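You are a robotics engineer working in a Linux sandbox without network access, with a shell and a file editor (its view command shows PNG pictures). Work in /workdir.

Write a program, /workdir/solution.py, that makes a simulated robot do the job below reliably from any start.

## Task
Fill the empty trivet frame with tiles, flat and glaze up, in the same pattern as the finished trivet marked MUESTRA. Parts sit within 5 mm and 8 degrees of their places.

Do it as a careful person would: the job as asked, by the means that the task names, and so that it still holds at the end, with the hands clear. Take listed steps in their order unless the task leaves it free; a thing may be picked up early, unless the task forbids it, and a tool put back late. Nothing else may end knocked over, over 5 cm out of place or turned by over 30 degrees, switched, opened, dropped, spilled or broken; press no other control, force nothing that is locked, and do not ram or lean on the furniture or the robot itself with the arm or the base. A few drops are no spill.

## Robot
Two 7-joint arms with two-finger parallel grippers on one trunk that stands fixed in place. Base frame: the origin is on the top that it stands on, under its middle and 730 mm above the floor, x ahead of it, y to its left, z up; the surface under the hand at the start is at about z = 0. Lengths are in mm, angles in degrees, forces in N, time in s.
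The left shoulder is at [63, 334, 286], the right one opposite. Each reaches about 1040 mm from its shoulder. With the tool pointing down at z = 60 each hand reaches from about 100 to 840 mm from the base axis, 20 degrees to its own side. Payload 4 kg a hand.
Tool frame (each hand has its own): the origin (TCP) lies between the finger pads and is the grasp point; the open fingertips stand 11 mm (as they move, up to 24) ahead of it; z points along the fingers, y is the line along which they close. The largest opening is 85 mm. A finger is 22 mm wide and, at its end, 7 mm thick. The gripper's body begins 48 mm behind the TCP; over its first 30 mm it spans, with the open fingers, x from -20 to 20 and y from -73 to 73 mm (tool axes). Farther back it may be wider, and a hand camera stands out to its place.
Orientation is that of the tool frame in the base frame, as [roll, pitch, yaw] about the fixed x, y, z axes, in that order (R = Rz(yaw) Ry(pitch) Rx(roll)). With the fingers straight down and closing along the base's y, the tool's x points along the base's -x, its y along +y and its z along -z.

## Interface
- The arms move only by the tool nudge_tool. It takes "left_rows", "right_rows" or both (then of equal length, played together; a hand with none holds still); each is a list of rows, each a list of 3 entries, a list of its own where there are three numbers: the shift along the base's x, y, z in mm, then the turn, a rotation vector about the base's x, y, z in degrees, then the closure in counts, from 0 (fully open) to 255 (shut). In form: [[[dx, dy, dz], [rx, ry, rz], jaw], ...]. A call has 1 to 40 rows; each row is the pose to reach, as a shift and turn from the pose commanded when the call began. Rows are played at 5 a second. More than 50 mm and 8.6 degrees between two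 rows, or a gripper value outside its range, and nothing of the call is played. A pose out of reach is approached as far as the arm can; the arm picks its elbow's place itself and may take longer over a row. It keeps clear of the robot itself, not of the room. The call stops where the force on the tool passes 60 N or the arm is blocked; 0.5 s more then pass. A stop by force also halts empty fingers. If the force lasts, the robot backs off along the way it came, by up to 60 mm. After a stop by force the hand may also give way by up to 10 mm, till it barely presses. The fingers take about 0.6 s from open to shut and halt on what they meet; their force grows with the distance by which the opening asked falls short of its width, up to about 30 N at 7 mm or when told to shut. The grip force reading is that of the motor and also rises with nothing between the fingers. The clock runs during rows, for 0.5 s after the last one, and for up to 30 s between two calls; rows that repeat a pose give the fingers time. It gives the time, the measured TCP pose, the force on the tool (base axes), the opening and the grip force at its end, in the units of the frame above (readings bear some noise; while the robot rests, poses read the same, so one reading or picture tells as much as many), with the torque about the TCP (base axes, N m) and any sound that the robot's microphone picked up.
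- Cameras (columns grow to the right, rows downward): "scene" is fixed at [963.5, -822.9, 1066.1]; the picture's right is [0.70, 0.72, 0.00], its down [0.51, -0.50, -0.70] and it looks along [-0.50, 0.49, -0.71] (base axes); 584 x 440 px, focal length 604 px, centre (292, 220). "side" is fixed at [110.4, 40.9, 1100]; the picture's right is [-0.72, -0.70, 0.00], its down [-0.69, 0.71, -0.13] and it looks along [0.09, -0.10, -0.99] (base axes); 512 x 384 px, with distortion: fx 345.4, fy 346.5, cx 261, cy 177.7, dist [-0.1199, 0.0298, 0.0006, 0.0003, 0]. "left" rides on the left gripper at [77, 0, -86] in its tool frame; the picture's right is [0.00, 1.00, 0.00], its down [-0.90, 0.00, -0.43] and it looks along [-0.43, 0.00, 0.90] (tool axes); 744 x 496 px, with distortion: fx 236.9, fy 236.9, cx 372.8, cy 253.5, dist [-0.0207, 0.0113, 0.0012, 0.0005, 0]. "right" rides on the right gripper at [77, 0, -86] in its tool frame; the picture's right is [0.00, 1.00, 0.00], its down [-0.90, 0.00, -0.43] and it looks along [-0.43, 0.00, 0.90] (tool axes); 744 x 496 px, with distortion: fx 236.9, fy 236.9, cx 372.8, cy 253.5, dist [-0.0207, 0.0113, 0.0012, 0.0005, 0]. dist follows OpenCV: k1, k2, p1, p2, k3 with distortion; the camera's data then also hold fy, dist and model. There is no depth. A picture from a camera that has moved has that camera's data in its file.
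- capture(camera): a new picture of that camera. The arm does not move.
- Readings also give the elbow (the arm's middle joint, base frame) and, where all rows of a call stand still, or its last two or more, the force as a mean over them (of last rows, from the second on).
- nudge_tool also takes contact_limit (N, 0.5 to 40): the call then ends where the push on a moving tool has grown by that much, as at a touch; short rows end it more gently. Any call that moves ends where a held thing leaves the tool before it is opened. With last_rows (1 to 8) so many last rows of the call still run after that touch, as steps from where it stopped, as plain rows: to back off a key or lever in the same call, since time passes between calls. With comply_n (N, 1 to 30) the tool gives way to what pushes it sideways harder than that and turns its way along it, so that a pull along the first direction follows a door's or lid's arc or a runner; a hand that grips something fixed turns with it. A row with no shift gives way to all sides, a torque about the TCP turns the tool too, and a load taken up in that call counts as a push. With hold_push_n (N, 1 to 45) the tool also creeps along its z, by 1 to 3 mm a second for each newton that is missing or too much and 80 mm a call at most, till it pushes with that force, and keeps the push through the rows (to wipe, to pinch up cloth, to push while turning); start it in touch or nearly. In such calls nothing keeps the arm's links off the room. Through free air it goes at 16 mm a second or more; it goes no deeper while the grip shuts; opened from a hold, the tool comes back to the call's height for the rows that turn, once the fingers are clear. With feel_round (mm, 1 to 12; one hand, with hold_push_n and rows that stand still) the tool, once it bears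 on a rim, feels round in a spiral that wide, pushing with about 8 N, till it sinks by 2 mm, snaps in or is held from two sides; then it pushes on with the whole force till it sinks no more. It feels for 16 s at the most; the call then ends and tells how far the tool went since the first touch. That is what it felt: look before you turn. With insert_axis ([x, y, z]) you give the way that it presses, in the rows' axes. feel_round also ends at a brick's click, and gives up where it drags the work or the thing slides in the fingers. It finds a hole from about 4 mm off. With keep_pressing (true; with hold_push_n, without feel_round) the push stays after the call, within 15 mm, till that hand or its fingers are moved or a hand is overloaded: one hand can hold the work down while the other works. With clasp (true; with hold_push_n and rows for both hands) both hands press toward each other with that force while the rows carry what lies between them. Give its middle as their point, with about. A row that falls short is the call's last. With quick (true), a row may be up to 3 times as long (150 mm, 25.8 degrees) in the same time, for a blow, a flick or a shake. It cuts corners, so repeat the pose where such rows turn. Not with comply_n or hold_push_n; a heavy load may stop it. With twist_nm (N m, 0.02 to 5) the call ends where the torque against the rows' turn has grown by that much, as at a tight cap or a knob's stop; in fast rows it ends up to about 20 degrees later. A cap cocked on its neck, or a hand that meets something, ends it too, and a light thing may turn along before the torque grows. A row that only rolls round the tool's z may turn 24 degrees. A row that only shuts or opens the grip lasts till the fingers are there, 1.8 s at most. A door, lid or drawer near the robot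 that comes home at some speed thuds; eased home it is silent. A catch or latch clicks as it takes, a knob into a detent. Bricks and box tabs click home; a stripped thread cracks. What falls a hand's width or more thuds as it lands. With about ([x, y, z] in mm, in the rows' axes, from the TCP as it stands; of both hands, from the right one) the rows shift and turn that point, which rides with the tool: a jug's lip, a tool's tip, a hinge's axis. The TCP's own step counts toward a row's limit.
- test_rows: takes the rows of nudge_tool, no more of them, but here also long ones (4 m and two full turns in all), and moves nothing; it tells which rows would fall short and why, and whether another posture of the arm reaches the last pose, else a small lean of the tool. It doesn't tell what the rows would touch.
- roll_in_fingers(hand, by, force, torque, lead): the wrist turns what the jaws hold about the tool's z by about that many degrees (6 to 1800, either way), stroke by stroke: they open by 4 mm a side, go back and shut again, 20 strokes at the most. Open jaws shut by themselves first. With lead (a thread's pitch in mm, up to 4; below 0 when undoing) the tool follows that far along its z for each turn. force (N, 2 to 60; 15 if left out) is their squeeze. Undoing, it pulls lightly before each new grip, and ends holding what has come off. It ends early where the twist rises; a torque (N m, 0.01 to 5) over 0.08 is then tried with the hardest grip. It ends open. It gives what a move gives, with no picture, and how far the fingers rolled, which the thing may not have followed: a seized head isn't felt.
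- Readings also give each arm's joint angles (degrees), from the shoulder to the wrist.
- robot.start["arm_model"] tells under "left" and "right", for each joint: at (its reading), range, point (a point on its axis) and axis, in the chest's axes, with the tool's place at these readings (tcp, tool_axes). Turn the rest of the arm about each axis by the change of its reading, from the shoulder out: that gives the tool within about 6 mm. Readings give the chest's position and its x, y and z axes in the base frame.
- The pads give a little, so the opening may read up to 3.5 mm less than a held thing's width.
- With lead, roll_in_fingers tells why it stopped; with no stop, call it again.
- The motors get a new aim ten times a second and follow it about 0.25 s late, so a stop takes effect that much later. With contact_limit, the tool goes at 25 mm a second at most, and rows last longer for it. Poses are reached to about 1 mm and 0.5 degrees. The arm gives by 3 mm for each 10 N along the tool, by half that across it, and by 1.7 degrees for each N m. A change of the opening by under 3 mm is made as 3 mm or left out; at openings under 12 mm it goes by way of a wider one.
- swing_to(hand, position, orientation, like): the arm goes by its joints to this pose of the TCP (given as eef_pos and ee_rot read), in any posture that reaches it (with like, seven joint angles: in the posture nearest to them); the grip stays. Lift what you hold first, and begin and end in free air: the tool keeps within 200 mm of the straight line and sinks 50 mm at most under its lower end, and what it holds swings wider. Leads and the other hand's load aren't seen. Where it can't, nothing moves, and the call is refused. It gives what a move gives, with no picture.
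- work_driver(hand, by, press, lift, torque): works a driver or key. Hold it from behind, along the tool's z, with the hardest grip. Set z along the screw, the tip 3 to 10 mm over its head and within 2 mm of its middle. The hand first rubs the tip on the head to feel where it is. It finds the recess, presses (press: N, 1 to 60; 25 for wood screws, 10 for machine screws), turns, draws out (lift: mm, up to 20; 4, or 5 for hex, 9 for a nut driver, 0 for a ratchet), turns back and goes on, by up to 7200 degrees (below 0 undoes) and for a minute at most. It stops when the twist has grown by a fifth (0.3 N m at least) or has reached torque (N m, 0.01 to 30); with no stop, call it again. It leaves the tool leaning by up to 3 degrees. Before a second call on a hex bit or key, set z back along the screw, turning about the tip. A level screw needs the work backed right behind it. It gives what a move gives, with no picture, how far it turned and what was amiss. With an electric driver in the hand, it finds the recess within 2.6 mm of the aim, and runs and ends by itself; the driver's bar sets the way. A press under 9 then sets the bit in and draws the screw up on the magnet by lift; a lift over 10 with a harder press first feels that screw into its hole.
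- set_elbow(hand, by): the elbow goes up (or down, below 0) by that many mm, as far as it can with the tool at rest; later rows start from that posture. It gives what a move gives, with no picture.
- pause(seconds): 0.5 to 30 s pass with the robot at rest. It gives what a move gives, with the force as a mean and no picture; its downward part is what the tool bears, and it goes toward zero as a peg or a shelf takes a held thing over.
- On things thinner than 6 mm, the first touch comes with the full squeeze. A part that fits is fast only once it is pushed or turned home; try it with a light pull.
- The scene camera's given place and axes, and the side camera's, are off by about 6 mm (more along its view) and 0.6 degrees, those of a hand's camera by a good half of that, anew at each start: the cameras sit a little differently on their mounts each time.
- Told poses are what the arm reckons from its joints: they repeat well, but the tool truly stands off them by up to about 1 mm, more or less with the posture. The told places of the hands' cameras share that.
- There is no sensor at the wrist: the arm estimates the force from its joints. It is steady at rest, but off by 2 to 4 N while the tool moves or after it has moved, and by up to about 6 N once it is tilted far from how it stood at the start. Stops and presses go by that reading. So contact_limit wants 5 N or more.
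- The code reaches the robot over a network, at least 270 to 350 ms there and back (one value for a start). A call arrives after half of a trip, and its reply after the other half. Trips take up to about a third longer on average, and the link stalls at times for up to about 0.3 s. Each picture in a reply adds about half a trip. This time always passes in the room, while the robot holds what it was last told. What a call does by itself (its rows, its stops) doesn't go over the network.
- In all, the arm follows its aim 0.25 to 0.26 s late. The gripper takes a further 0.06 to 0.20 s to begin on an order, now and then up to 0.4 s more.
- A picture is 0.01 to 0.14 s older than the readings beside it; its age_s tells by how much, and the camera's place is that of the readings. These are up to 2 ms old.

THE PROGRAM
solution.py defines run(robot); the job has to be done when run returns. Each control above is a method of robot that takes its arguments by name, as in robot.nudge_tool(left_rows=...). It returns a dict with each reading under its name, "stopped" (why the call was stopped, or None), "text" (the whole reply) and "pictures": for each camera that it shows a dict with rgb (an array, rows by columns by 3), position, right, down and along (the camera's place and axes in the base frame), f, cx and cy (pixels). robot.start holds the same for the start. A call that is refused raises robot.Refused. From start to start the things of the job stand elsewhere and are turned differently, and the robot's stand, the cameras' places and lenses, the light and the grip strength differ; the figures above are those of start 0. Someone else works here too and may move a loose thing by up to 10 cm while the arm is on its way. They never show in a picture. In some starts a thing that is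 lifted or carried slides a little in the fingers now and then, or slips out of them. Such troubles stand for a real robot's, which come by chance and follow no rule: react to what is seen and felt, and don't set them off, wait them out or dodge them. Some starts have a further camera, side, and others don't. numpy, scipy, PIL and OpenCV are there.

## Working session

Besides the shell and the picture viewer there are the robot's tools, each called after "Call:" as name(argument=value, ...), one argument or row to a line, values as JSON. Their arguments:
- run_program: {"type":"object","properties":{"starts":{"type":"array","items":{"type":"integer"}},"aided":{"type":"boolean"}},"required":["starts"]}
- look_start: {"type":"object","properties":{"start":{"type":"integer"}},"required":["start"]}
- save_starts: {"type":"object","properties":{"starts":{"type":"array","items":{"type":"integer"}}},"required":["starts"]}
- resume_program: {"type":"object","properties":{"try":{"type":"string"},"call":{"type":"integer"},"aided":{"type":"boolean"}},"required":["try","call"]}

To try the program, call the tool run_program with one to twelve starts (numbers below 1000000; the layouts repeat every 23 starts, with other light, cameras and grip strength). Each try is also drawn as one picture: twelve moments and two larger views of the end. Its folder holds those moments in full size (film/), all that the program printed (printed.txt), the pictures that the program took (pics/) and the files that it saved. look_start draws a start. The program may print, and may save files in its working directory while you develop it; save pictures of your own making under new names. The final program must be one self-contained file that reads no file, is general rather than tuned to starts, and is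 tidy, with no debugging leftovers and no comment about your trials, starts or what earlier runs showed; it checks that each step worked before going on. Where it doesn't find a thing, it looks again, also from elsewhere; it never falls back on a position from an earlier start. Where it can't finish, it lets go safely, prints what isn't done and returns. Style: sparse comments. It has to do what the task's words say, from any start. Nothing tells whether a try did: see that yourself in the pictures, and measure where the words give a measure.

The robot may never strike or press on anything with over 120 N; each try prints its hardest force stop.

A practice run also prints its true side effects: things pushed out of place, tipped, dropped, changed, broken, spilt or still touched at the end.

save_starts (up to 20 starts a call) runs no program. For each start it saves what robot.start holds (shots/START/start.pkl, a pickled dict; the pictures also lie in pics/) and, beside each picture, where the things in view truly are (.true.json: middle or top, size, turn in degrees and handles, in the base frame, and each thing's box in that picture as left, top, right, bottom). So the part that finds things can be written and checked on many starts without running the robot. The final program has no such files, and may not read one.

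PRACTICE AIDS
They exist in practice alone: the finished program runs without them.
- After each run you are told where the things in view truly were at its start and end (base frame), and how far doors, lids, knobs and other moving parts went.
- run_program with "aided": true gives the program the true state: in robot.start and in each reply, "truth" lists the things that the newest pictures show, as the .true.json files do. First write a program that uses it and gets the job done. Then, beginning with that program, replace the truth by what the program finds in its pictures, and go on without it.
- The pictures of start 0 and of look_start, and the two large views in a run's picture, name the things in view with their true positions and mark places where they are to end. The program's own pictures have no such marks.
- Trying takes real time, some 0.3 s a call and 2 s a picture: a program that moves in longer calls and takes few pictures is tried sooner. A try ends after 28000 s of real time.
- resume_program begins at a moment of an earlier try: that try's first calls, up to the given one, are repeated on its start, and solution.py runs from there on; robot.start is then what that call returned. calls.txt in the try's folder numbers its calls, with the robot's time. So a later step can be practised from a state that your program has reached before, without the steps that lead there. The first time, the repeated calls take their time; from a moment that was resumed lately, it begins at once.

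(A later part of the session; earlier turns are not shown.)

```bash
cd /workdir && ls && cat build.sh && cat /tmp/x.py && wc -l src/*.py && cat src/5_job.py
```

```text
__pycache__
base.py
build.sh
col.py
dev
final_v1.py
final_v2.py
grid.py
mont.py
pics
runs
shots
solution.py
src
src_before_tidy
src_v2
start0
tr.py
v
#!/bin/bash
# build.sh [dev [extra files]]
cd /workdir
python3 - "$@" <<'PY'
import sys,glob
parts=[open(f).read().rstrip()+"\n" for f in sorted(glob.glob('src/*.py'))]
if len(sys.argv)>1: parts+=[open(f).read() for f in ['dev/suffix.py']+sys.argv[2:]]
open('solution.py','w').write("\n\n".join(parts))
PY
python3 -m py_compile solution.py && wc -l solution.py
_work = Job.work
def work(job):
    w = job.world
    while not (job.surveyed and all(a.calibrated for a in job.arms)):
        try: job.advance()
        except Setback as e: print(e); job.recover()
    arm = job.arms[1]; job.use(arm)
    clear = lambda F: norm(np.maximum(np.abs(F.inv() @ [60, -330, 0])[:2] - OUTER, 0))
    for _ in range(7):
        job.look_at_frame(); F = w.frame
        print("frame", P(F), "clear %.0f" % clear(F), job.can_fill(F))
        if not job.can_fill(F) or clear(F) < 54: break
        side = F.p[0] < 150
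        F = flat(F.p, wrap(F.yaw, 90) + 90 * side)
        L = next(l for l in range(100) if clear(F.moved(-F.R[:, 0] * l)) < 51 or l == 99 or (not side and F.p[0] - l < 140))
        first = F @ downward(np.array([OUTER + 12, 0, 6]) + UP * fingertip(0), -90)
        arm.travel(first.moved(UP * 45), opening=0); arm.follow([first], 25, touch=12)
        arm.follow([first.moved(-F.R[:, 0] * (L + 5)), first.moved(-F.R[:, 0] * L)], 15, touch=25)
        try: job.look_at_frame()
        except Setback: job.recover()
    return _work(job)
Job.work = work
hook(Job, "draw_frame", lambda s, r: print("drawn", P(s.world.frame)))
  241 src/1_geometry.py
  379 src/2_vision.py
  359 src/3_world.py
  208 src/4_arm.py
  699 src/5_job.py
 1886 total
# ---------------------------------------------------------------- the job

DEPTH = 4.8  # how far the fingertips reach down a tile's flanks
NARROW = 13.0  # the opening for pressing on a tile
FLIP = 124  # the lean of a grip that stands an upside-down tile on its edge
RELAY = 9.0  # the cost of laying a tile down on its way
PATIENCE = 24  # rounds without a newly seated tile

Plan = namedtuple("Plan", "cost arm tile grip index aim")


def cheapest(plans):
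    return sorted(plans, key=lambda plan: plan.cost)


def crowding(room):
    return 0.4 * max(0, 4 - room) ** 2


def flank_grips(shape):
    """Grips from above and below, with costs for a poor hold and for the steps to follow."""
    for (angle, width), play in itertools.product(shape.grips, (14, 7)):
        spread, by_tips = min(width + play, OPENINGS[-1]), width > shape.width
        for depth, lean, roll in itertools.product((9, 7, 4), range(-36, 37, 12), (0, -12, 12)):
            bite = depth + (11 * abs(lean) - width * abs(roll)) / 115
            cost = 0.3 * max(0, 8 - bite) ** 2 + abs(lean) / 12 + abs(roll) / 6 + 4 * by_tips
            if bite > 2.5:
                yield Grip(angle, width, spread, depth, 0, lean, roll), cost
                yield Grip(angle, width, spread, THICK - depth, 0, lean + 180, roll), cost + 30
        if by_tips or shape is SQUARE:
            for depth, side in itertools.product((8, 10.5), (1, -1)):
                yield Grip(angle, width, spread, depth, -8 * side, FLIP * side, 0), 12


def face_grips(shape, span):
    for (angle, _), skew, play, shift in itertools.product(
            shape.grips[:4], (0, -20, 20, -40, 40), (20, 9), range(0, 9, 2)):
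        grip = Grip(angle + 90 + skew, THICK, round(span) + play, THICK / 2, shift, 90, 90)
        yield grip, shift + abs(skew) / 6


def rough_grips(tile):
    """The tile as the closing fingers will turn it, and its grips with their costs."""
    if tile.pose.tilt <= STANDING:
        return tile, dict(flank_grips(tile.shape))
    tip, middle = tipping(tile.pose.R[:, 2]), tile.pose @ Pose(-UP * THICK / 2)
    upright = middle.moved(0, tip * (90 / norm(tip) - 1)) @ Pose(UP * THICK / 2)
    normal = upright.R[:, 2]
    overhang, span = -8 * tile.pose.R[2, 2] * normal, np.ptp(tile.solid @ normal)
    return tile.at(upright.moved(overhang)), dict(face_grips(tile.shape, span))


def laying_attitude(held):
    """The tool's attitude in which a held tile lies flat, topples onto its back or stands."""
    upright = downward([0, 0, 0], 0)
    tip = tipping((upright @ held.pose).R[:, 2])
    rest = (0, 38, 90, 180)[np.searchsorted([55, 110, 137], norm(tip))]
    return upright.moved(0, tip * (rest / (norm(tip) + 1e-9) - 1))


class Job:
    def __init__(self, robot):
        self.setbacks = (Setback, robot.Refused, ValueError, cv2.error)  # a fit may fail, too
        self.arms = [Arm(robot, "right"), Arm(robot, "left")]
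        self.world = World([arm.shoulder for arm in self.arms] + [np.zeros(3)])
        self.failures = []
        self.spots = []  # where tiles were laid aside
        self.handled = Counter()  # how often a tile was set or drawn into each slot
        self.surveys, self.surveyed = 0, False

    def use(self, arm):
        for other in self.arms:
            if other is not arm:
                other.park()
        self.arm = arm

    def arm_for(self, point):
        return min(self.arms, key=lambda arm: (
            not arm.reaches_upright(point), norm(arm.shoulder - point) - 200 * (arm is self.arm)))

    # Looking

    def look(self, pose=None):
        if pose:
            self.arm.travel(pose)
        view = self.arm.view()
        self.world.update(view)
        return view

    def look_at(self, point, z=HOVER):
        twist = np.clip(self.arm.twist(self.arm.aim), -100, 100)
        return self.look(self.arm.viewpoint(point, twist, z))

    def survey(self):
        """Look over the whole table, each time from other places."""
        heading, ahead = [(0, 0), (50, 50), (-50, -25)][self.surveys % 3]
        self.surveys += 1
        views = []
        for arm in self.arms:
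            arm.park()
            self.use(arm)
            for x, y in ((480, 130), (290, 130), (450, 420), (235, 575)):
                pose = downward([x + ahead, y * arm.side, 260], heading * arm.side)
                views.append((arm, self.look(pose)))
                if self.world.frame_seen and not arm.calibrated:
                    self.calibrate()
        self.world.tiles = list(self.world.seated().values())
        for arm, view in views:
            view.cam = view.tool @ arm.mount
            self.world.update(view)
        self.surveyed = True

    def lacking(self):
        """The colours and shapes of the tiles that have yet to be found."""
        needed = Counter(zip(self.world.pattern, [slot.shape for slot in SLOTS]))
        return needed - Counter((tile.colour, tile.shape) for tile in self.world.tiles)

    def missing(self):
        if self.world.frame_lost or not self.world.sample:
            return ["the empty frame" if self.world.frame_lost else "the sample"]
        return [f"a {colour} {shape.name}" for colour, shape in self.lacking().elements()]

    def look_around(self, point):
        """Seek what has gone from a place, from above and from two sides."""
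        for twist in (0, -70, 70):
            self.look(self.arm.viewpoint(point, twist, 210))
            if not self.missing():
                return

    def look_at_frame(self):
        for z in (130, 260):
            self.look_at(self.world.frame.p, z)
            if self.world.frame_seen:
                return
        self.world.frame_lost = True
        raise Setback("the frame is no longer where it was seen")

    def check_flatness(self):
        """Look at the seated tiles from two sides, which shows those that hang by a tip."""
        arm, world = self.arm, self.world
        first = np.copysign(80, arm.twist(arm.aim))
        views = [self.look(arm.viewpoint(world.frame.p, twist, 130)) for twist in (first, -first)]
        if not world.frame_seen:
            self.look_at_frame()
        for tile in world.seated().values():
            result = world.refit(tile, views)
            if result and result.pose.p[2] > FLOOR + THICK + 2:
                tile.pose = result.pose

    def calibrate(self):
        """Touch the frame's floor for the hand's height, then fit its camera's mount."""
        arm, world = self.arm, self.world
        self.look_at_frame()
        for point in world.frame @ np.vstack([UP * FLOOR, square(50, FLOOR)]):
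            touching = downward(point + UP * fingertip(0), bearing(point - arm.shoulder))
            if arm.reaches(touching) and world.room(touching @ finger_points(0)).min() > 1:
                arm.travel(touching.moved(UP * 40), opening=0)
                if arm.follow([touching.moved(UP * 3)], 25, touch=12):
                    raise Setback("the fingers met something on their way down")
                free = arm.push
                arm.follow([touching.moved(-UP * 2.5)], 5, touch=14)
                if arm.push > free + 3 and abs(arm.pose.p[2] - touching.p[2]) < 2.5:
                    arm.z_error = arm.pose.p[2] - touching.p[2]
                    arm.aim = arm.aim.moved(-UP * arm.z_error)
                break
        views = []
        for twist, z in ((-120, 70), (-40, 70), (40, 70), (120, 70), (0, 200)):
            pose = arm.viewpoint(world.frame.p, twist, z)
            if world.room(pose @ HAND_POINTS).min() > 5 and arm.can_visit(pose):
                arm.travel(pose)
                views.append(arm.view())
        mount = calibrate(arm.mount, views, world.frame)
        if not mount:
            raise Setback("the views of the frame disagree")
        arm.mount, arm.calibrated = mount, True

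    # Planning

    def due(self):
        """The empty slots whose turn it is."""
        seated = self.world.seated()
        empty = [index for index in range(len(SLOTS)) if index not in seated]
        stage = min((SLOTS[index].stage for index in empty), default=None)
        return [index for index in empty if SLOTS[index].stage == stage]

    def suits(self, tile, index):
        return tile.colour == self.world.pattern[index] and tile.shape is SLOTS[index].shape

    def wanted(self):
        return [tile for tile in self.world.loose()
                if any(self.suits(tile, index) for index in self.due())]

    def hand_room(self, poses, grips, skip):
        """The room around the hand for each grip of a tile at the matching pose."""
        points = [pose @ grip_pose(grip) @ np.vstack([finger_points(grip.width, grip.spread),
                                                      HAND_POINTS])
                  for pose, grip in zip(poses, grips)]
        return self.world.room(np.array(points), skip).min(1) if points else []

    def picks(self, arm, tile, grips):
        """The grips by which the arm can take the tile, with their costs."""
        grips = [grip for grip in grips if arm.reaches(tile.pose @ grip_pose(grip))]
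        for grip, room in zip(grips, self.hand_room([tile.pose] * len(grips), grips, tile)):
            pose = tile.pose @ grip_pose(grip)
            tried = sum(0.5 + 5 * (other is arm and norm(rotvec(pose.R @ failed.R.T)) < 8)
                        for other, failed in self.failures if norm(failed.p - pose.p) < 25)
            if room > 0.3 and tried < 15:
                yield grip, (crowding(room) + tried + (arm.twist(pose) / 90) ** 2
                             + 2 * (arm is not self.arm) + 6 / (grip.spread - grip.width))

    def direct_plans(self, arms, tiles, leans):
        """Ways to take a level tile and set it straight into its slot."""
        world, plans = self.world, []
        for arm, tile in itertools.product(arms, tiles):
            slots = [index for index in self.due() if self.suits(tile, index)]
            if not (slots and tile.level):
                continue
            shifts = (0, -5, 5) if SLOTS[slots[0]].stage == 1 else (0,)
            picks = list(self.picks(arm, tile, [
                Grip(angle, width, width + play, DEPTH - abs(lean) / 10, shift, lean, 0)
                for angle, width in tile.shape.grips[:4] for play in (12, 6)
                for shift in shifts for lean in leans]))
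            options = [Plan(cost, arm, tile, grip, index, SLOTS[index].aim.moved(0, UP * yaw))
                       for grip, cost in picks for index in slots
                       for yaw in range(0, 360, tile.shape.period)]
            options = [plan for plan in options
                       if arm.reaches(world.frame @ plan.aim @ grip_pose(plan.grip))]
            lift = UP * (DEPTH + 2) * (SLOTS[slots[0]].stage == 2)
            rooms = self.hand_room([world.frame @ plan.aim.moved(lift) for plan in options],
                                   [plan.grip._replace(spread=plan.grip.width + 5)
                                    for plan in options], tile)
            for plan, room in zip(options, rooms):
                first, last = (pose @ grip_pose(plan.grip)
                               for pose in (tile.pose, world.frame @ plan.aim))
                shared = all(other.reaches_upright(world.frame @ plan.aim.p) for other in self.arms)
                plans.append(plan._replace(
                    cost=plan.cost + crowding(room + 2) + norm(last.p - first.p) / 150 + 2 * shared
                    + (arm.twist(last) / 90) ** 2 + abs(arm.twist(last) - arm.twist(first)) / 120
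                    + 0.6 * abs(plan.grip.lean)))
        return cheapest(plans)

    def rough_plans(self, arms, tiles):
        """Ways to take a tile anyhow, to lay it down flat where it can be taken well."""
        plans = []
        for arm, (tile, grips) in itertools.product(arms, map(rough_grips, tiles)):
            from_above = [grip for grip in grips if (tile.pose @ grip_pose(grip)).R[2, 2] < -0.5]
            again = tile.level and any(tile.miss(Pose(spot))[0] < 12 for spot in self.spots)
            for grip, cost in self.picks(arm, tile, from_above):
                pose = tile.pose @ grip_pose(grip)
                cost += RELAY + grips[grip] + 10 * abs(pose.R[2, 1]) + pose.tilt / 20
                plans.append(Plan(cost + 15 * again, arm, tile, grip, None, None))
        return cheapest(plans)

    def can_flip(self, tile):
        grips = [grip for grip, _ in flank_grips(tile.shape) if abs(grip.lean) == FLIP]
        return all(any(any(self.picks(arm, tile.at(tile.pose.moved(0, UP * yaw)), grips))
                       for arm in self.arms) for yaw in (-8, 8))

    def can_fill(self, frame):
        """Whether the hands could reach all empty slots with the frame at this pose."""
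        def in_reach(slot):
            grips = [Grip(angle, width, width, DEPTH, 0, lean, 0)
                     for lean in (0, -10, 10) for angle, width in slot.shape.grips[:4]]
            return any(arm.reaches(frame @ slot.aim @ grip_pose(grip))
                       for grip in grips for arm in self.arms)

        seated = self.world.seated()
        return all(index in seated or in_reach(slot) for index, slot in enumerate(SLOTS))
< truncated lines 329-449 >
... held tile flat on a free spot from which it can reach a slot."""
        arm, world = self.arm, self.world
        arm.rise(arm.pose.p[2] + FLOOR + THICK + 8 - (arm.pose @ arm.held.solid)[:, 2].min())
        self.look_while_holding()
        spots, lack = world.free_spots()
        cost = lack * 15 + norm(spots - arm.pose.p) + 0.3 * norm(spots - world.frame.p)
        slots = [world.frame @ slot.aim.p for index, slot in enumerate(SLOTS)
                 if self.suits(arm.held, index) and index not in world.seated()]
        takers = [other for other in self.arms if any(map(other.reaches_upright, slots))]
        cost += 1000 * np.all([other.spare_reach(spots + UP * (WRIST + 32)) < 25
                               for other in takers or self.arms], 0)
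        attitude = laying_attitude(arm.held)
        solid = attitude @ arm.held.solid
        attitude = attitude.moved(-np.r_[solid[:, :2].mean(0), solid[:, 2].min()])
        hand = np.vstack([finger_points(arm.opening, arm.opening + 5), HAND_POINTS])
        hand, twist_and_lean = hand[hand[:, 2] < 0], arm.coordinates(arm.aim)[3:]
        for spot in spots[np.argsort(cost)[:400:2]]:
            goals = [flat(spot, yaw) @ attitude for yaw in range(0, 360, 20)]
            goals = [goal for goal in goals if arm.reaches(goal) and abs(arm.twist(goal)) < 110
                     and world.room(goal @ hand).min() > 4]
            if (attitude @ arm.held.pose).R[2, 2] < -0.9:
                goals = [goal for goal in goals if self.can_flip(arm.held.at(goal @ arm.held.pose))]
            goals.sort(key=lambda goal: norm(arm.coordinates(goal)[3:] - twist_and_lean))
            if goals and arm.can_visit(goals[0]):
                self.carry(goals[0].moved(UP * 24))
                self.look_while_holding()
                if world.height_under(arm.pose @ arm.held.solid).max() > BOARD:
                    raise Setback("the spot for a tile is no longer free")
                self.spots.append(spot)
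                break
        self.put_down()

    def put_down(self):
        arm, world = self.arm, self.world
        points = arm.pose @ np.vstack([arm.held.solid, finger_points(arm.opening, arm.opening + 5)])
        ground = BOARD * (world.terrain.at(world.terrain.off_board, points[:8].mean(0)) < 0)
        level = ground + (0.5 if arm.sees_held_glaze() else -2)
        arm.follow([arm.aim.moved(UP * (level - points[:, 2].min()))], 12, touch=8)
        self.release()

    def insert(self, plan):
        """Lower the held tile into its slot, and try again a little aside where it catches."""
        arm, world = self.arm, self.world
        over = UP * (THICK + 6)

        def tool(pose):
            return world.frame @ pose @ arm.held.pose.inv()

        self.carry(tool(plan.aim.moved(over)))
        for aside in ([0, 0, 0], [0, 0, 0], [0, 1, 0], [0, -1, 0], [2, 0, 0], [-2, 0, 0]):
            if self.look_while_holding() > 1.2:
                raise Setback("the tile has slid in the fingers")
            if not world.frame_seen:
                raise Setback("the frame is no longer where it was seen")
            entry, play = world.entry(plan.index, plan.aim, 2.5)
            if play < 0.2:
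                raise Setback("a slot is too narrow")
            entry = entry @ Pose(aside)
            self.glide(tool(entry.moved(UP * (THICK + 2))))
            arm.settle(tool(entry.moved(UP * (THICK + 2))))
            fingers = tool(entry) @ finger_points(arm.opening, arm.opening + 5)
            lift = next((lift for lift in np.arange(1, 10, 0.2)
                         if world.room(fingers + UP * lift).min() > 0.7), None)
            if lift is None:
                raise Setback("the fingers have no room at a slot")
            goal = tool(entry.moved(UP * lift))
            self.glide(goal)
            if arm.pose.p[2] < goal.p[2] + 1.2 and self.look_while_holding() < 1.2:
                if lift < 3 and SLOTS[plan.index].stage < 2:
                    home = world.entry(plan.index, plan.aim, 0.2)[0]
                    self.glide(tool(home.moved(UP * (lift - 0.7))))
                self.handled[plan.index] = 1
                return self.release()
            arm.follow([arm.aim.moved(UP * (tool(entry.moved(over)).p[2] - arm.aim.p[2]))], 40)
        raise Setback("the tile catches at its slot")

    def glide(self, goal):
        """A short, slow, guarded move that allows for the arm's present error."""
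        arm = self.arm
        error = np.clip(arm.aim.p - arm.pose.p, -1, 1)
        spin = np.clip(rotvec(arm.aim.R @ arm.pose.R.T), -0.5, 0.5)
        arm.follow([goal.moved(error, spin)], 6, touch=9)

    def slide(self, tile, goal):
        """Press the fingertips on a tile and draw it along to a pose."""
        shift = (goal.p - tile.pose.p) * [1, 1, 0]
        spin = UP * wrap(goal.yaw - tile.pose.yaw, tile.shape.period)
        hand, options = np.vstack([finger_points(NARROW), HAND_POINTS]), []
        top = tile.solid.mean(0)
        top[2] = min(top[2] + THICK / 2 + tile.pose.tilt / 4, tile.solid[:, 2].max())
        for arm, angle in itertools.product(self.arms, range(0, 360, 30)):
            first = downward(top + UP * fingertip(NARROW), tile.pose.yaw + angle)
            ends = [first, first.moved(shift, spin)]
            if all(map(arm.reaches, ends)):
                room = min(self.world.room(pose @ hand - UP, tile).min() for pose in ends)
                cost = crowding(room) + 2 * (arm is not self.arm) + (arm.twist(first) / 90) ** 2
                options += [(cost, arm, first)] if room > -1.5 else []
        if not options:
            raise Setback("the fingers have no room over a tile")
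        _, arm, first = min(options, key=lambda option: option[0])
        self.use(arm)
        arm.travel(first.moved(UP * 45), opening=NARROW)
        free = arm.push
        arm.follow([first.moved(UP * 4)], 25, touch=9)
        arm.follow([arm.aim.moved(-UP * 9)], 6, touch=9)
        start = arm.pose
        pressing = arm.aim.moved(UP * np.clip((arm.push - free - 6) / STIFFNESS, -2, 2))
        arm.follow([pressing, pressing.moved(shift, spin)], 8)
        arm.settle(Pose([*(start.p + shift)[:2], arm.pose.p[2]]), 0.8)
        tile.pose = tile.pose.moved(shift, spin)
        self.look_at(tile.pose.p)

    def draw_in(self, tile, index):
        snug = tile.level and self.handled[index] and SLOTS[index].stage < 2
        self.handled[index] += 1
        entry = self.world.entry(index, SLOTS[index].aim, 0.2 if snug else 2.5, tile)[0]
        self.slide(tile, self.world.frame @ entry)

    def adjust(self):
        """Draw a tile that lies only roughly in its slot into place. True if there was one."""
        world, options = self.world, []
        tight = [world.frame @ SLOTS[index].aim.p for index in self.due()
                 if world.entry(index, SLOTS[index].aim, 2.5)[1] < 0.5]
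        for tile in world.tiles:
            index = self.slot_near(tile, 10)
            if index is not None:
                shift, spin = tile.miss(world.frame @ SLOTS[index].aim)
                in_the_way = any(outside(hull(tile.solid), point) < 20 for point in tight)
                may_hang = not (tile.level and self.handled[index])
                error = shift + 0.4 * spin + 2 * in_the_way + 4 * may_hang
                options += [(error, index, tile)] if error > 3.1 else []
        if options:
            _, index, tile = max(options, key=lambda option: option[0])
            if not tile.level:
                self.use(self.arm_for(tile.pose.p))
                tile = self.inspect(tile)
            self.draw_in(tile, index)
        return bool(options)

    def draw_out(self, tile):
        """Draw a hemmed-in tile to where the fingers have room at its flanks."""
        world, options = self.world, []
        outline = tile.pose @ (tile.shape.points - UP * THICK / 2)
        outline[:, 2] -= THICK / 2 - 3
        level = flat(tile.solid.mean(0) + UP * THICK / 2, tile.pose.yaw)
        grips = [Grip(angle, width, width + 8, DEPTH, 0, 0, 0)
                 for angle, width in tile.shape.grips[:4]]
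        least = min(0, world.room(outline, tile).min()) - 1
        for angle in range(0, 360, 20):
            for length in range(5, 46, 5):
                shift = unit(angle) * length
                if world.room(outline + shift, tile).min() < least:
                    break
                room = self.hand_room([level.moved(shift)] * 4, grips, tile).max()
                options.append((crowding(room) + length / 20, shift))
        if not options:
            raise Setback("a tile is hemmed in on all sides")
        self.slide(tile, tile.pose.moved(min(options, key=lambda option: option[0])[1]))

    def draw_frame(self):
        """Hook the fingertips into a corner of the frame and draw it within reach."""
        self.use(self.arm_for(self.world.frame.p))
        self.look_at_frame()
        world, frame, options = self.world, self.world.frame, []
        rim = frame @ (RIM_EDGES[0] - UP * (RIM - 4))
        hand = np.vstack([finger_points(0), HAND_POINTS])
        for corner, angle, length in itertools.product(
                square(INNER - 15, FLOOR + 2), (-40, 0, 40), (30, 45)):
            shift = unit(frame.yaw + bearing(corner) + angle) * length
            if not self.can_fill(frame.moved(shift / 2)):
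                continue
            ahead = world.room((rim + shift)[outside(hull(rim), rim + shift) > 4]).min()
            for arm, yaw in itertools.product(self.arms, range(0, 360, 90)):
                first = frame @ downward(corner + UP * fingertip(0), yaw)
                ends = [first, first.moved(shift)]
                if all(map(arm.reaches, ends)) and world.room(first @ hand).min() > 1:
                    cost = crowding(ahead) + length + abs(angle) / 4 + abs(arm.twist(first)) / 20
                    options.append((cost + 5 * (arm is not self.arm), arm, *ends))
        if not options:
            raise Setback("a slot of the frame is out of reach")
        _, arm, first, last = min(options, key=lambda option: option[0])
        self.use(arm)
        arm.travel(first.moved(UP * 45), opening=0)
        if arm.follow([first], 25, touch=12):
            raise Setback("the fingers met something on their way down")
        arm.follow([last, last.moved((first.p - last.p) / 10)], 15, touch=15)
        self.look_at_frame()

    def make_room(self, tile):
        """Look again at a tile that offers no grip, and draw it along if it still offers none."""
        self.use(self.arm_for(tile.pose.p))
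        tile = self.inspect(tile)
        if tile in self.world.loose() and not self.execute(self.plans(self.arms, [tile])):
            index = self.slot_near(tile, 25)
            if index is None:
                self.draw_out(tile)
            else:
                self.draw_in(tile, index)

    # The whole

    def step(self, tiles):
        """Move one of the tiles."""
        plans = self.plans(self.arms, tiles)
        if not plans:
            return self.make_room(tiles[0])
        _, arm, tile, grip, *_ = plans[0]
        pose = tile.pose @ grip_pose(grip)
        self.use(arm)
        self.failures.append((arm, pose))
        tile = self.inspect(tile, arm.twist(pose))
        doubt = self.failures.pop()
        if tile in self.world.loose() and not self.execute(self.plans([arm], [tile])):
            self.failures.append(doubt)

    def execute(self, plans):
        """Carry out the first plan that the arm can follow. True if there was one."""
        for plan in plans[:20]:
            poses = [plan.tile.pose @ grip_pose(plan.grip)]
            if plan.aim:
                poses.append(self.world.frame @ plan.aim @ grip_pose(plan.grip))
            self.use(plan.arm)
            if plan.arm.can_visit(*poses):
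                self.take(plan)
                if plan.aim:
                    self.insert(plan)
                else:
                    self.lay_aside()
                return True
            self.failures.append((plan.arm, poses[0]))
        return False

    def turn_up(self):
        """Take a tile that shows its clay a step nearer to lying glaze up."""
        world = self.world
        place = min(world.clay, key=lambda place: norm(place - self.arm.pose.p))
        self.use(self.arm_for(place))
        views = [self.look(self.arm.viewpoint(place, twist, back=-15)) for twist in (-110, 110, 0)]
        world.clay = [other for other in world.clay if norm(other - place) > 40]
        world.tiles = [tile for tile in world.tiles if tile.level or norm(tile.pose.p - place) > 30]
        tile = world.upset_tile(views, place, self.lacking())
        if tile and not self.execute(self.rough_plans(self.arms, [tile])):
            self.draw_out(tile)

    def advance(self):
        """Do the next thing that is needed. True once a last look shows the job done."""
        world = self.world
        fresh = [arm for arm in self.arms if not arm.calibrated]
        if self.arm.held:
            self.lay_aside()
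        elif world.frame_lost or not (world.sample and self.surveyed):
            self.survey()
        elif fresh:
            self.use(fresh[0])
            self.calibrate()
        elif not self.can_fill(world.frame):
            self.draw_frame()
        elif self.strays():
            self.step(self.strays())
        elif self.lacking() and world.clay:
            self.turn_up()
        elif not self.due():
            self.check_flatness()
            return not (self.strays() or self.adjust() or self.due())
        elif not self.wanted():
            self.survey()
        elif not self.adjust():
            self.step(self.wanted())
        return False

    def recover(self):
        if self.arm.held:
            return
        if self.arm.fell_short:
            self.arm.park()
        else:
            self.look_around(self.arm.pose.p)

    def work(self):
        """Go on as long as there is progress. True if the job got done."""
        idle = most = 0
        while idle < PATIENCE:
            try:
                if self.advance():
                    return True
            except self.setbacks as setback:
                print(f"Trying again: {setback}")
                with suppress(*self.setbacks):
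                    self.recover()
            seated = len(self.world.seated())
            idle, most = 0 if seated > most else idle + 1, max(most, seated)
        return False

    def withdraw(self):
        with suppress(*self.setbacks):
            if self.arm.held:
                self.put_down()
        with suppress(*self.setbacks):
            self.arm.park()


def run(robot):
    job = Job(robot)
    done = job.work()
    job.withdraw()
    if done:
        print("Done: all tiles lie flat in the sample's pattern.")
    else:
        print(f"Not done: {len(job.world.seated())} of the {len(SLOTS)} tiles are seated.",
              *[f"Not found: {thing}." for thing in job.missing()])
```

```bash
cd /workdir && sed -n 325,452p src/5_job.py; cat dev/cover2.py; cat dev/rp.py; ls runs | tail -20
```

```text
        if abs(arm.opening - grip.width) > (4.5 if plan.aim is None else 2):
            arm.grip(grip.spread)
            raise Setback("the fingers did not close on the tile's flanks")
        arm.held = tile.at(arm.pose.inv() @ tile.pose)
        if plan.aim:
            self.measure_hold(arm.view(), (3, 3, 0.01, 0.01, 0.01, 3))

    def measure_hold(self, view, slack):
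        arm = self.arm
        edges = tile_edges(arm.held.shape, arm.held.colour)
        alike = [tile.solid for tile in self.world.tiles if tile.colour == arm.held.colour]
        in_hand = view.without(alike).within(view.tool)
        result = fit(edges, arm.held.pose, [in_hand], slack, (12, 5, 2))
        if result.support > 0.7:
            arm.held = arm.held.at(result.pose)
        return result

    def look_while_holding(self):
        """Update the world and the hold. Tells how far the tile has moved in the fingers."""
        arm = self.arm
        view, before, moved = arm.view(), arm.held.solid, np.inf
        if arm.sees_held_glaze():
            result = self.measure_hold(view, (3, 1, 0.01, 0.01, 0.01, 1))
            if result.cost > 0.25 or norm(arm.held.solid - before).max() > 0.9:
                result = self.measure_hold(view, (6, 1, 3, 2, 15, 2))
            moved = norm(arm.held.solid - before).max() if result.support > 0.7 else moved
        self.world.update(view.without([arm.pose @ arm.held.solid]))
        return moved

    def carry(self, goal):
        """Carry the held tile to a tool pose, low, and over as few things as may be."""
        arm = self.arm
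        hand = np.vstack([arm.held.solid, arm.held.pose @ arm.held.shape.points[::3],
                          finger_points(arm.opening)[72::3], HAND_POINTS])

        def heights(bow):
            """How high the tool has to be along the way, and to pass over seated tiles."""
            poses = arm.arc(arm.aim, goal, bow)
            points = np.array([pose @ hand - UP * pose.p[2] for pose in poses])
            under = self.world.height_under(points).clip(BOARD, Terrain.TALL)
            return (under - points[..., 2]).max(1), (FLOOR + THICK - points[..., 2]).max()

        def cost(bow):
            needed = heights(bow)[0]
            return needed.max() + needed.mean() + abs(bow + 20) / 20

        bow = min(range(-120, 81, 40), key=cost)
        needed, least = heights(bow)
        z = max(needed.max() + 8, least + 8, goal.p[2])
        arm.rise(z)
        ends = [pose.moved(UP * (z - pose.p[2])) for pose in (arm.aim, goal)]
        arm.follow(arm.arc(*ends, bow) + [goal], 120)

    def release(self):
        """Let go of the held tile, note where it should lie, and draw the hand back."""
        arm = self.arm
        tile, arm.held = arm.held.at(arm.pose @ arm.held.pose), None
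        if tile.pose.R[2, 2] > 0.9:
            top = THICK + nearest(self.world.grounds(tile), tile.pose.p[2] - THICK)
            self.world.tiles.append(tile.at(tile.pose.levelled(top)))
        arm.grip(arm.opening + 5)
        arm.follow([arm.aim.moved(-arm.aim.R[:, 2] * [60, 60, 35])], 60)
        self.look_at(tile.pose.p)

    def lay_aside(self):
        """Lay the held tile flat on a free spot from which it can reach a slot."""
        arm, world = self.arm, self.world
        arm.rise(arm.pose.p[2] + FLOOR + THICK + 8 - (arm.pose @ arm.held.solid)[:, 2].min())
        self.look_while_holding()
        spots, lack = world.free_spots()
        cost = lack * 15 + norm(spots - arm.pose.p) + 0.3 * norm(spots - world.frame.p)
        slots = [world.frame @ slot.aim.p for index, slot in enumerate(SLOTS)
                 if self.suits(arm.held, index) and index not in world.seated()]
        takers = [other for other in self.arms if any(map(other.reaches_upright, slots))]
        cost += 1000 * np.all([other.spare_reach(spots + UP * (WRIST + 32)) < 25
                               for other in takers or self.arms], 0)
        attitude = laying_attitude(arm.held)
        solid = attitude @ arm.held.solid
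        attitude = attitude.moved(-np.r_[solid[:, :2].mean(0), solid[:, 2].min()])
        hand = np.vstack([finger_points(arm.opening, arm.opening + 5), HAND_POINTS])
        hand, twist_and_lean = hand[hand[:, 2] < 0], arm.coordinates(arm.aim)[3:]
        for spot in spots[np.argsort(cost)[:400:2]]:
            goals = [flat(spot, yaw) @ attitude for yaw in range(0, 360, 20)]
            goals = [goal for goal in goals if arm.reaches(goal) and abs(arm.twist(goal)) < 110
                     and world.room(goal @ hand).min() > 4]
            if (attitude @ arm.held.pose).R[2, 2] < -0.9:
                goals = [goal for goal in goals if self.can_flip(arm.held.at(goal @ arm.held.pose))]
            goals.sort(key=lambda goal: norm(arm.coordinates(goal)[3:] - twist_and_lean))
            if goals and arm.can_visit(goals[0]):
                self.carry(goals[0].moved(UP * 24))
                self.look_while_holding()
                if world.height_under(arm.pose @ arm.held.solid).max() > BOARD:
                    raise Setback("the spot for a tile is no longer free")
                self.spots.append(spot)
                break
        self.put_down()

    def put_down(self):
        arm, world = self.arm, self.world
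        points = arm.pose @ np.vstack([arm.held.solid, finger_points(arm.opening, arm.opening + 5)])
        ground = BOARD * (world.terrain.at(world.terrain.off_board, points[:8].mean(0)) < 0)
        level = ground + (0.5 if arm.sees_held_glaze() else -2)
        arm.follow([arm.aim.moved(UP * (level - points[:, 2].min()))], 12, touch=8)
        self.release()

    def insert(self, plan):
        """Lower the held tile into its slot, and try again a little aside where it catches."""
        arm, world = self.arm, self.world
        over = UP * (THICK + 6)

        def tool(pose):
            return world.frame @ pose @ arm.held.pose.inv()

        self.carry(tool(plan.aim.moved(over)))
        for aside in ([0, 0, 0], [0, 0, 0], [0, 1, 0], [0, -1, 0], [2, 0, 0], [-2, 0, 0]):
            if self.look_while_holding() > 1.2:
                raise Setback("the tile has slid in the fingers")
            if not world.frame_seen:
                raise Setback("the frame is no longer where it was seen")
            entry, play = world.entry(plan.index, plan.aim, 2.5)
            if play < 0.2:
                raise Setback("a slot is too narrow")
            entry = entry @ Pose(aside)
            self.glide(tool(entry.moved(UP * (THICK + 2))))
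            arm.settle(tool(entry.moved(UP * (THICK + 2))))
            fingers = tool(entry) @ finger_points(arm.opening, arm.opening + 5)
            lift = next((lift for lift in np.arange(1, 10, 0.2)
                         if world.room(fingers + UP * lift).min() > 0.7), None)
exec(open('dev/rp.py').read())
class R:
    start=pickle.load(open('shots/7/start.pkl','rb')); Refused=KeyError
job=Job(R)
def f(x,y):
    n=m=0
    for yaw in (-15,0,15):
        F=flat([x,y,0],yaw)
        if min(norm(np.maximum(np.abs(F.inv()@c)[:2]-OUTER,0)) for c in ([60,-330,0],[0,0,0]))<55: continue
        m+=1
        n+=all(any(a.reaches(F@s.aim@grip_pose(Grip(an,w,w,DEPTH,0,l,0))) for l in (0,10,-10) for a in job.arms for an,w in s.shape.grips[:4]) for s in SLOTS)
    return '  #' if not m else '  .' if n==m else f'{n}/{m}'
ys=range(-360,1,20)
print('   ',*[f'{-y//10:3d}' for y in ys])
for x in range(120,341,20): print(x,*[f(x,y) for y in ys])
import glob,pickle,time,sys,json
exec("".join(open(f).read() for f in sorted(glob.glob('src/*.py'))))
sys.path.insert(0,'.'); from grid import grid
np.set_printoptions(precision=1,suppress=True,linewidth=200)
def P(p): return f'{p.p} y{p.yaw:.1f} t{p.tilt:.1f}'
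class Run:
    def __init__(s,name):
        s.dir=glob.glob(f'runs/{name}')[0]; s.V=pickle.load(open(s.dir+'/views.pkl','rb'))
        s.files=sorted([f for f in glob.glob(s.dir+'/pics/*.png') if '/000_' not in f],key=lambda f:int(f.split('/')[-1].split('_')[0]))[-len(s.V):]
    def view(s,i):
        d=s.V[i]; j=json.load(open(s.files[i][:-3]+'json')); j['rgb']=cv2.imread(s.files[i])[...,::-1]
        return View(j,Pose(*d['tool']),d['opening'],Pose(*d['mount']))
    def tiles(s,i): return [Tile(c,SQUARE if n=='square' else DIAMOND,Pose(p,R),b) for c,n,p,R,b in s.V[min(i,len(s.V)-1)]['tiles']]
    def frame(s,i): return Pose(*s.V[i]['frame'])
    def held(s,i):
        h=s.V[i]['held']; return h and Tile(h[0],SQUARE if h[0]=='blue' else DIAMOND,Pose(h[1],h[2]))
    def world(s,i):
        w=World([np.array([60,330.,0]),np.array([60,-330.,0]),np.zeros(3)]); d=s.V[i]
        w.frame=d['frame'] and Pose(*d['frame']); w.sample=d['sample'] and Pose(*d['sample']); w.pattern=d['pattern']; w.tiles=s.tiles(i)
        w.terrain.table=hull(np.array([[-100,-850],[750,-850],[750,700],[-100,700]])); return w
def show(v,tiles=(),at=None,half=70,k=3):
    im=cv2.cvtColor(np.uint8(np.clip(v.rgb,0,255)),cv2.COLOR_RGB2BGR)
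    if at is None: k=1
    im=cv2.resize(im,None,fx=k,fy=k,interpolation=cv2.INTER_CUBIC)
    for t in tiles:
        px=(v.project(t.pose@t.shape.corners)+.5)*k-.5
        if np.abs(px).max()<5000: cv2.polylines(im,[np.int32(px*16)],True,(255,255,255) if t.level else (0,0,255),1,cv2.LINE_AA,4)
    if at is None: return im
    return cv2.getRectSubPix(im,(2*half*k,2*half*k),tuple(float(x) for x in (v.project(np.array(at,float))*k).round()+.5))
def wire(v,t,half=70,k=3):
    im=show(v,(),None); im=cv2.resize(im,None,fx=k,fy=k,interpolation=cv2.INTER_CUBIC)
    px=np.int32(((v.project(t.solid)+.5)*k-.5)*16)
    for idx,c in (([4,5,6,7],(255,255,255)),([0,4],(255,255,255)),([1,5],(255,255,255)),([2,6],(255,255,255)),([3,7],(255,255,255)),([0,1,2,3],(255,0,0))): cv2.polylines(im,[px[idx]],True,c,1,cv2.LINE_AA,4)
    return cv2.getRectSubPix(im,(2*half*k,2*half*k),tuple(float(x) for x in (v.project(t.solid.mean(0))*k).round()+.5))
def idx(r,c): return min(range(len(r.V)),key=lambda i:abs(r.V[i]['call']-c))
def sheet(items,cols=3,half=90,k=2.6):
    ims=[]
    for n,c,p in items:
        r=Run(n); i=idx(r,c); im=show(r.view(i),r.tiles(i+1),p,half,3); im=cv2.resize(im,(int(180*k),)*2,interpolation=cv2.INTER_AREA)
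        cv2.putText(im,f'{n} c{r.V[i]["call"]} v{i}',(4,14),0,.5,(0,255,255)); ims.append(im)
    ims+=[ims[0]*0]*(-len(ims)%cols)
    cv2.imwrite('v/a.png',np.vstack([np.hstack(ims[i:i+cols]) for i in range(0,len(ims),cols)]))
027_start122
028_start122
029_start122
030_start122
031_start116
031_start122
031_start123
031_start5003
031_start5004
031_start5005
031_start5006
031_start5007
031_start5008
031_start5009
031_start5010
031_start5021
032_start114
032_start122
033_start105
033_start122
```

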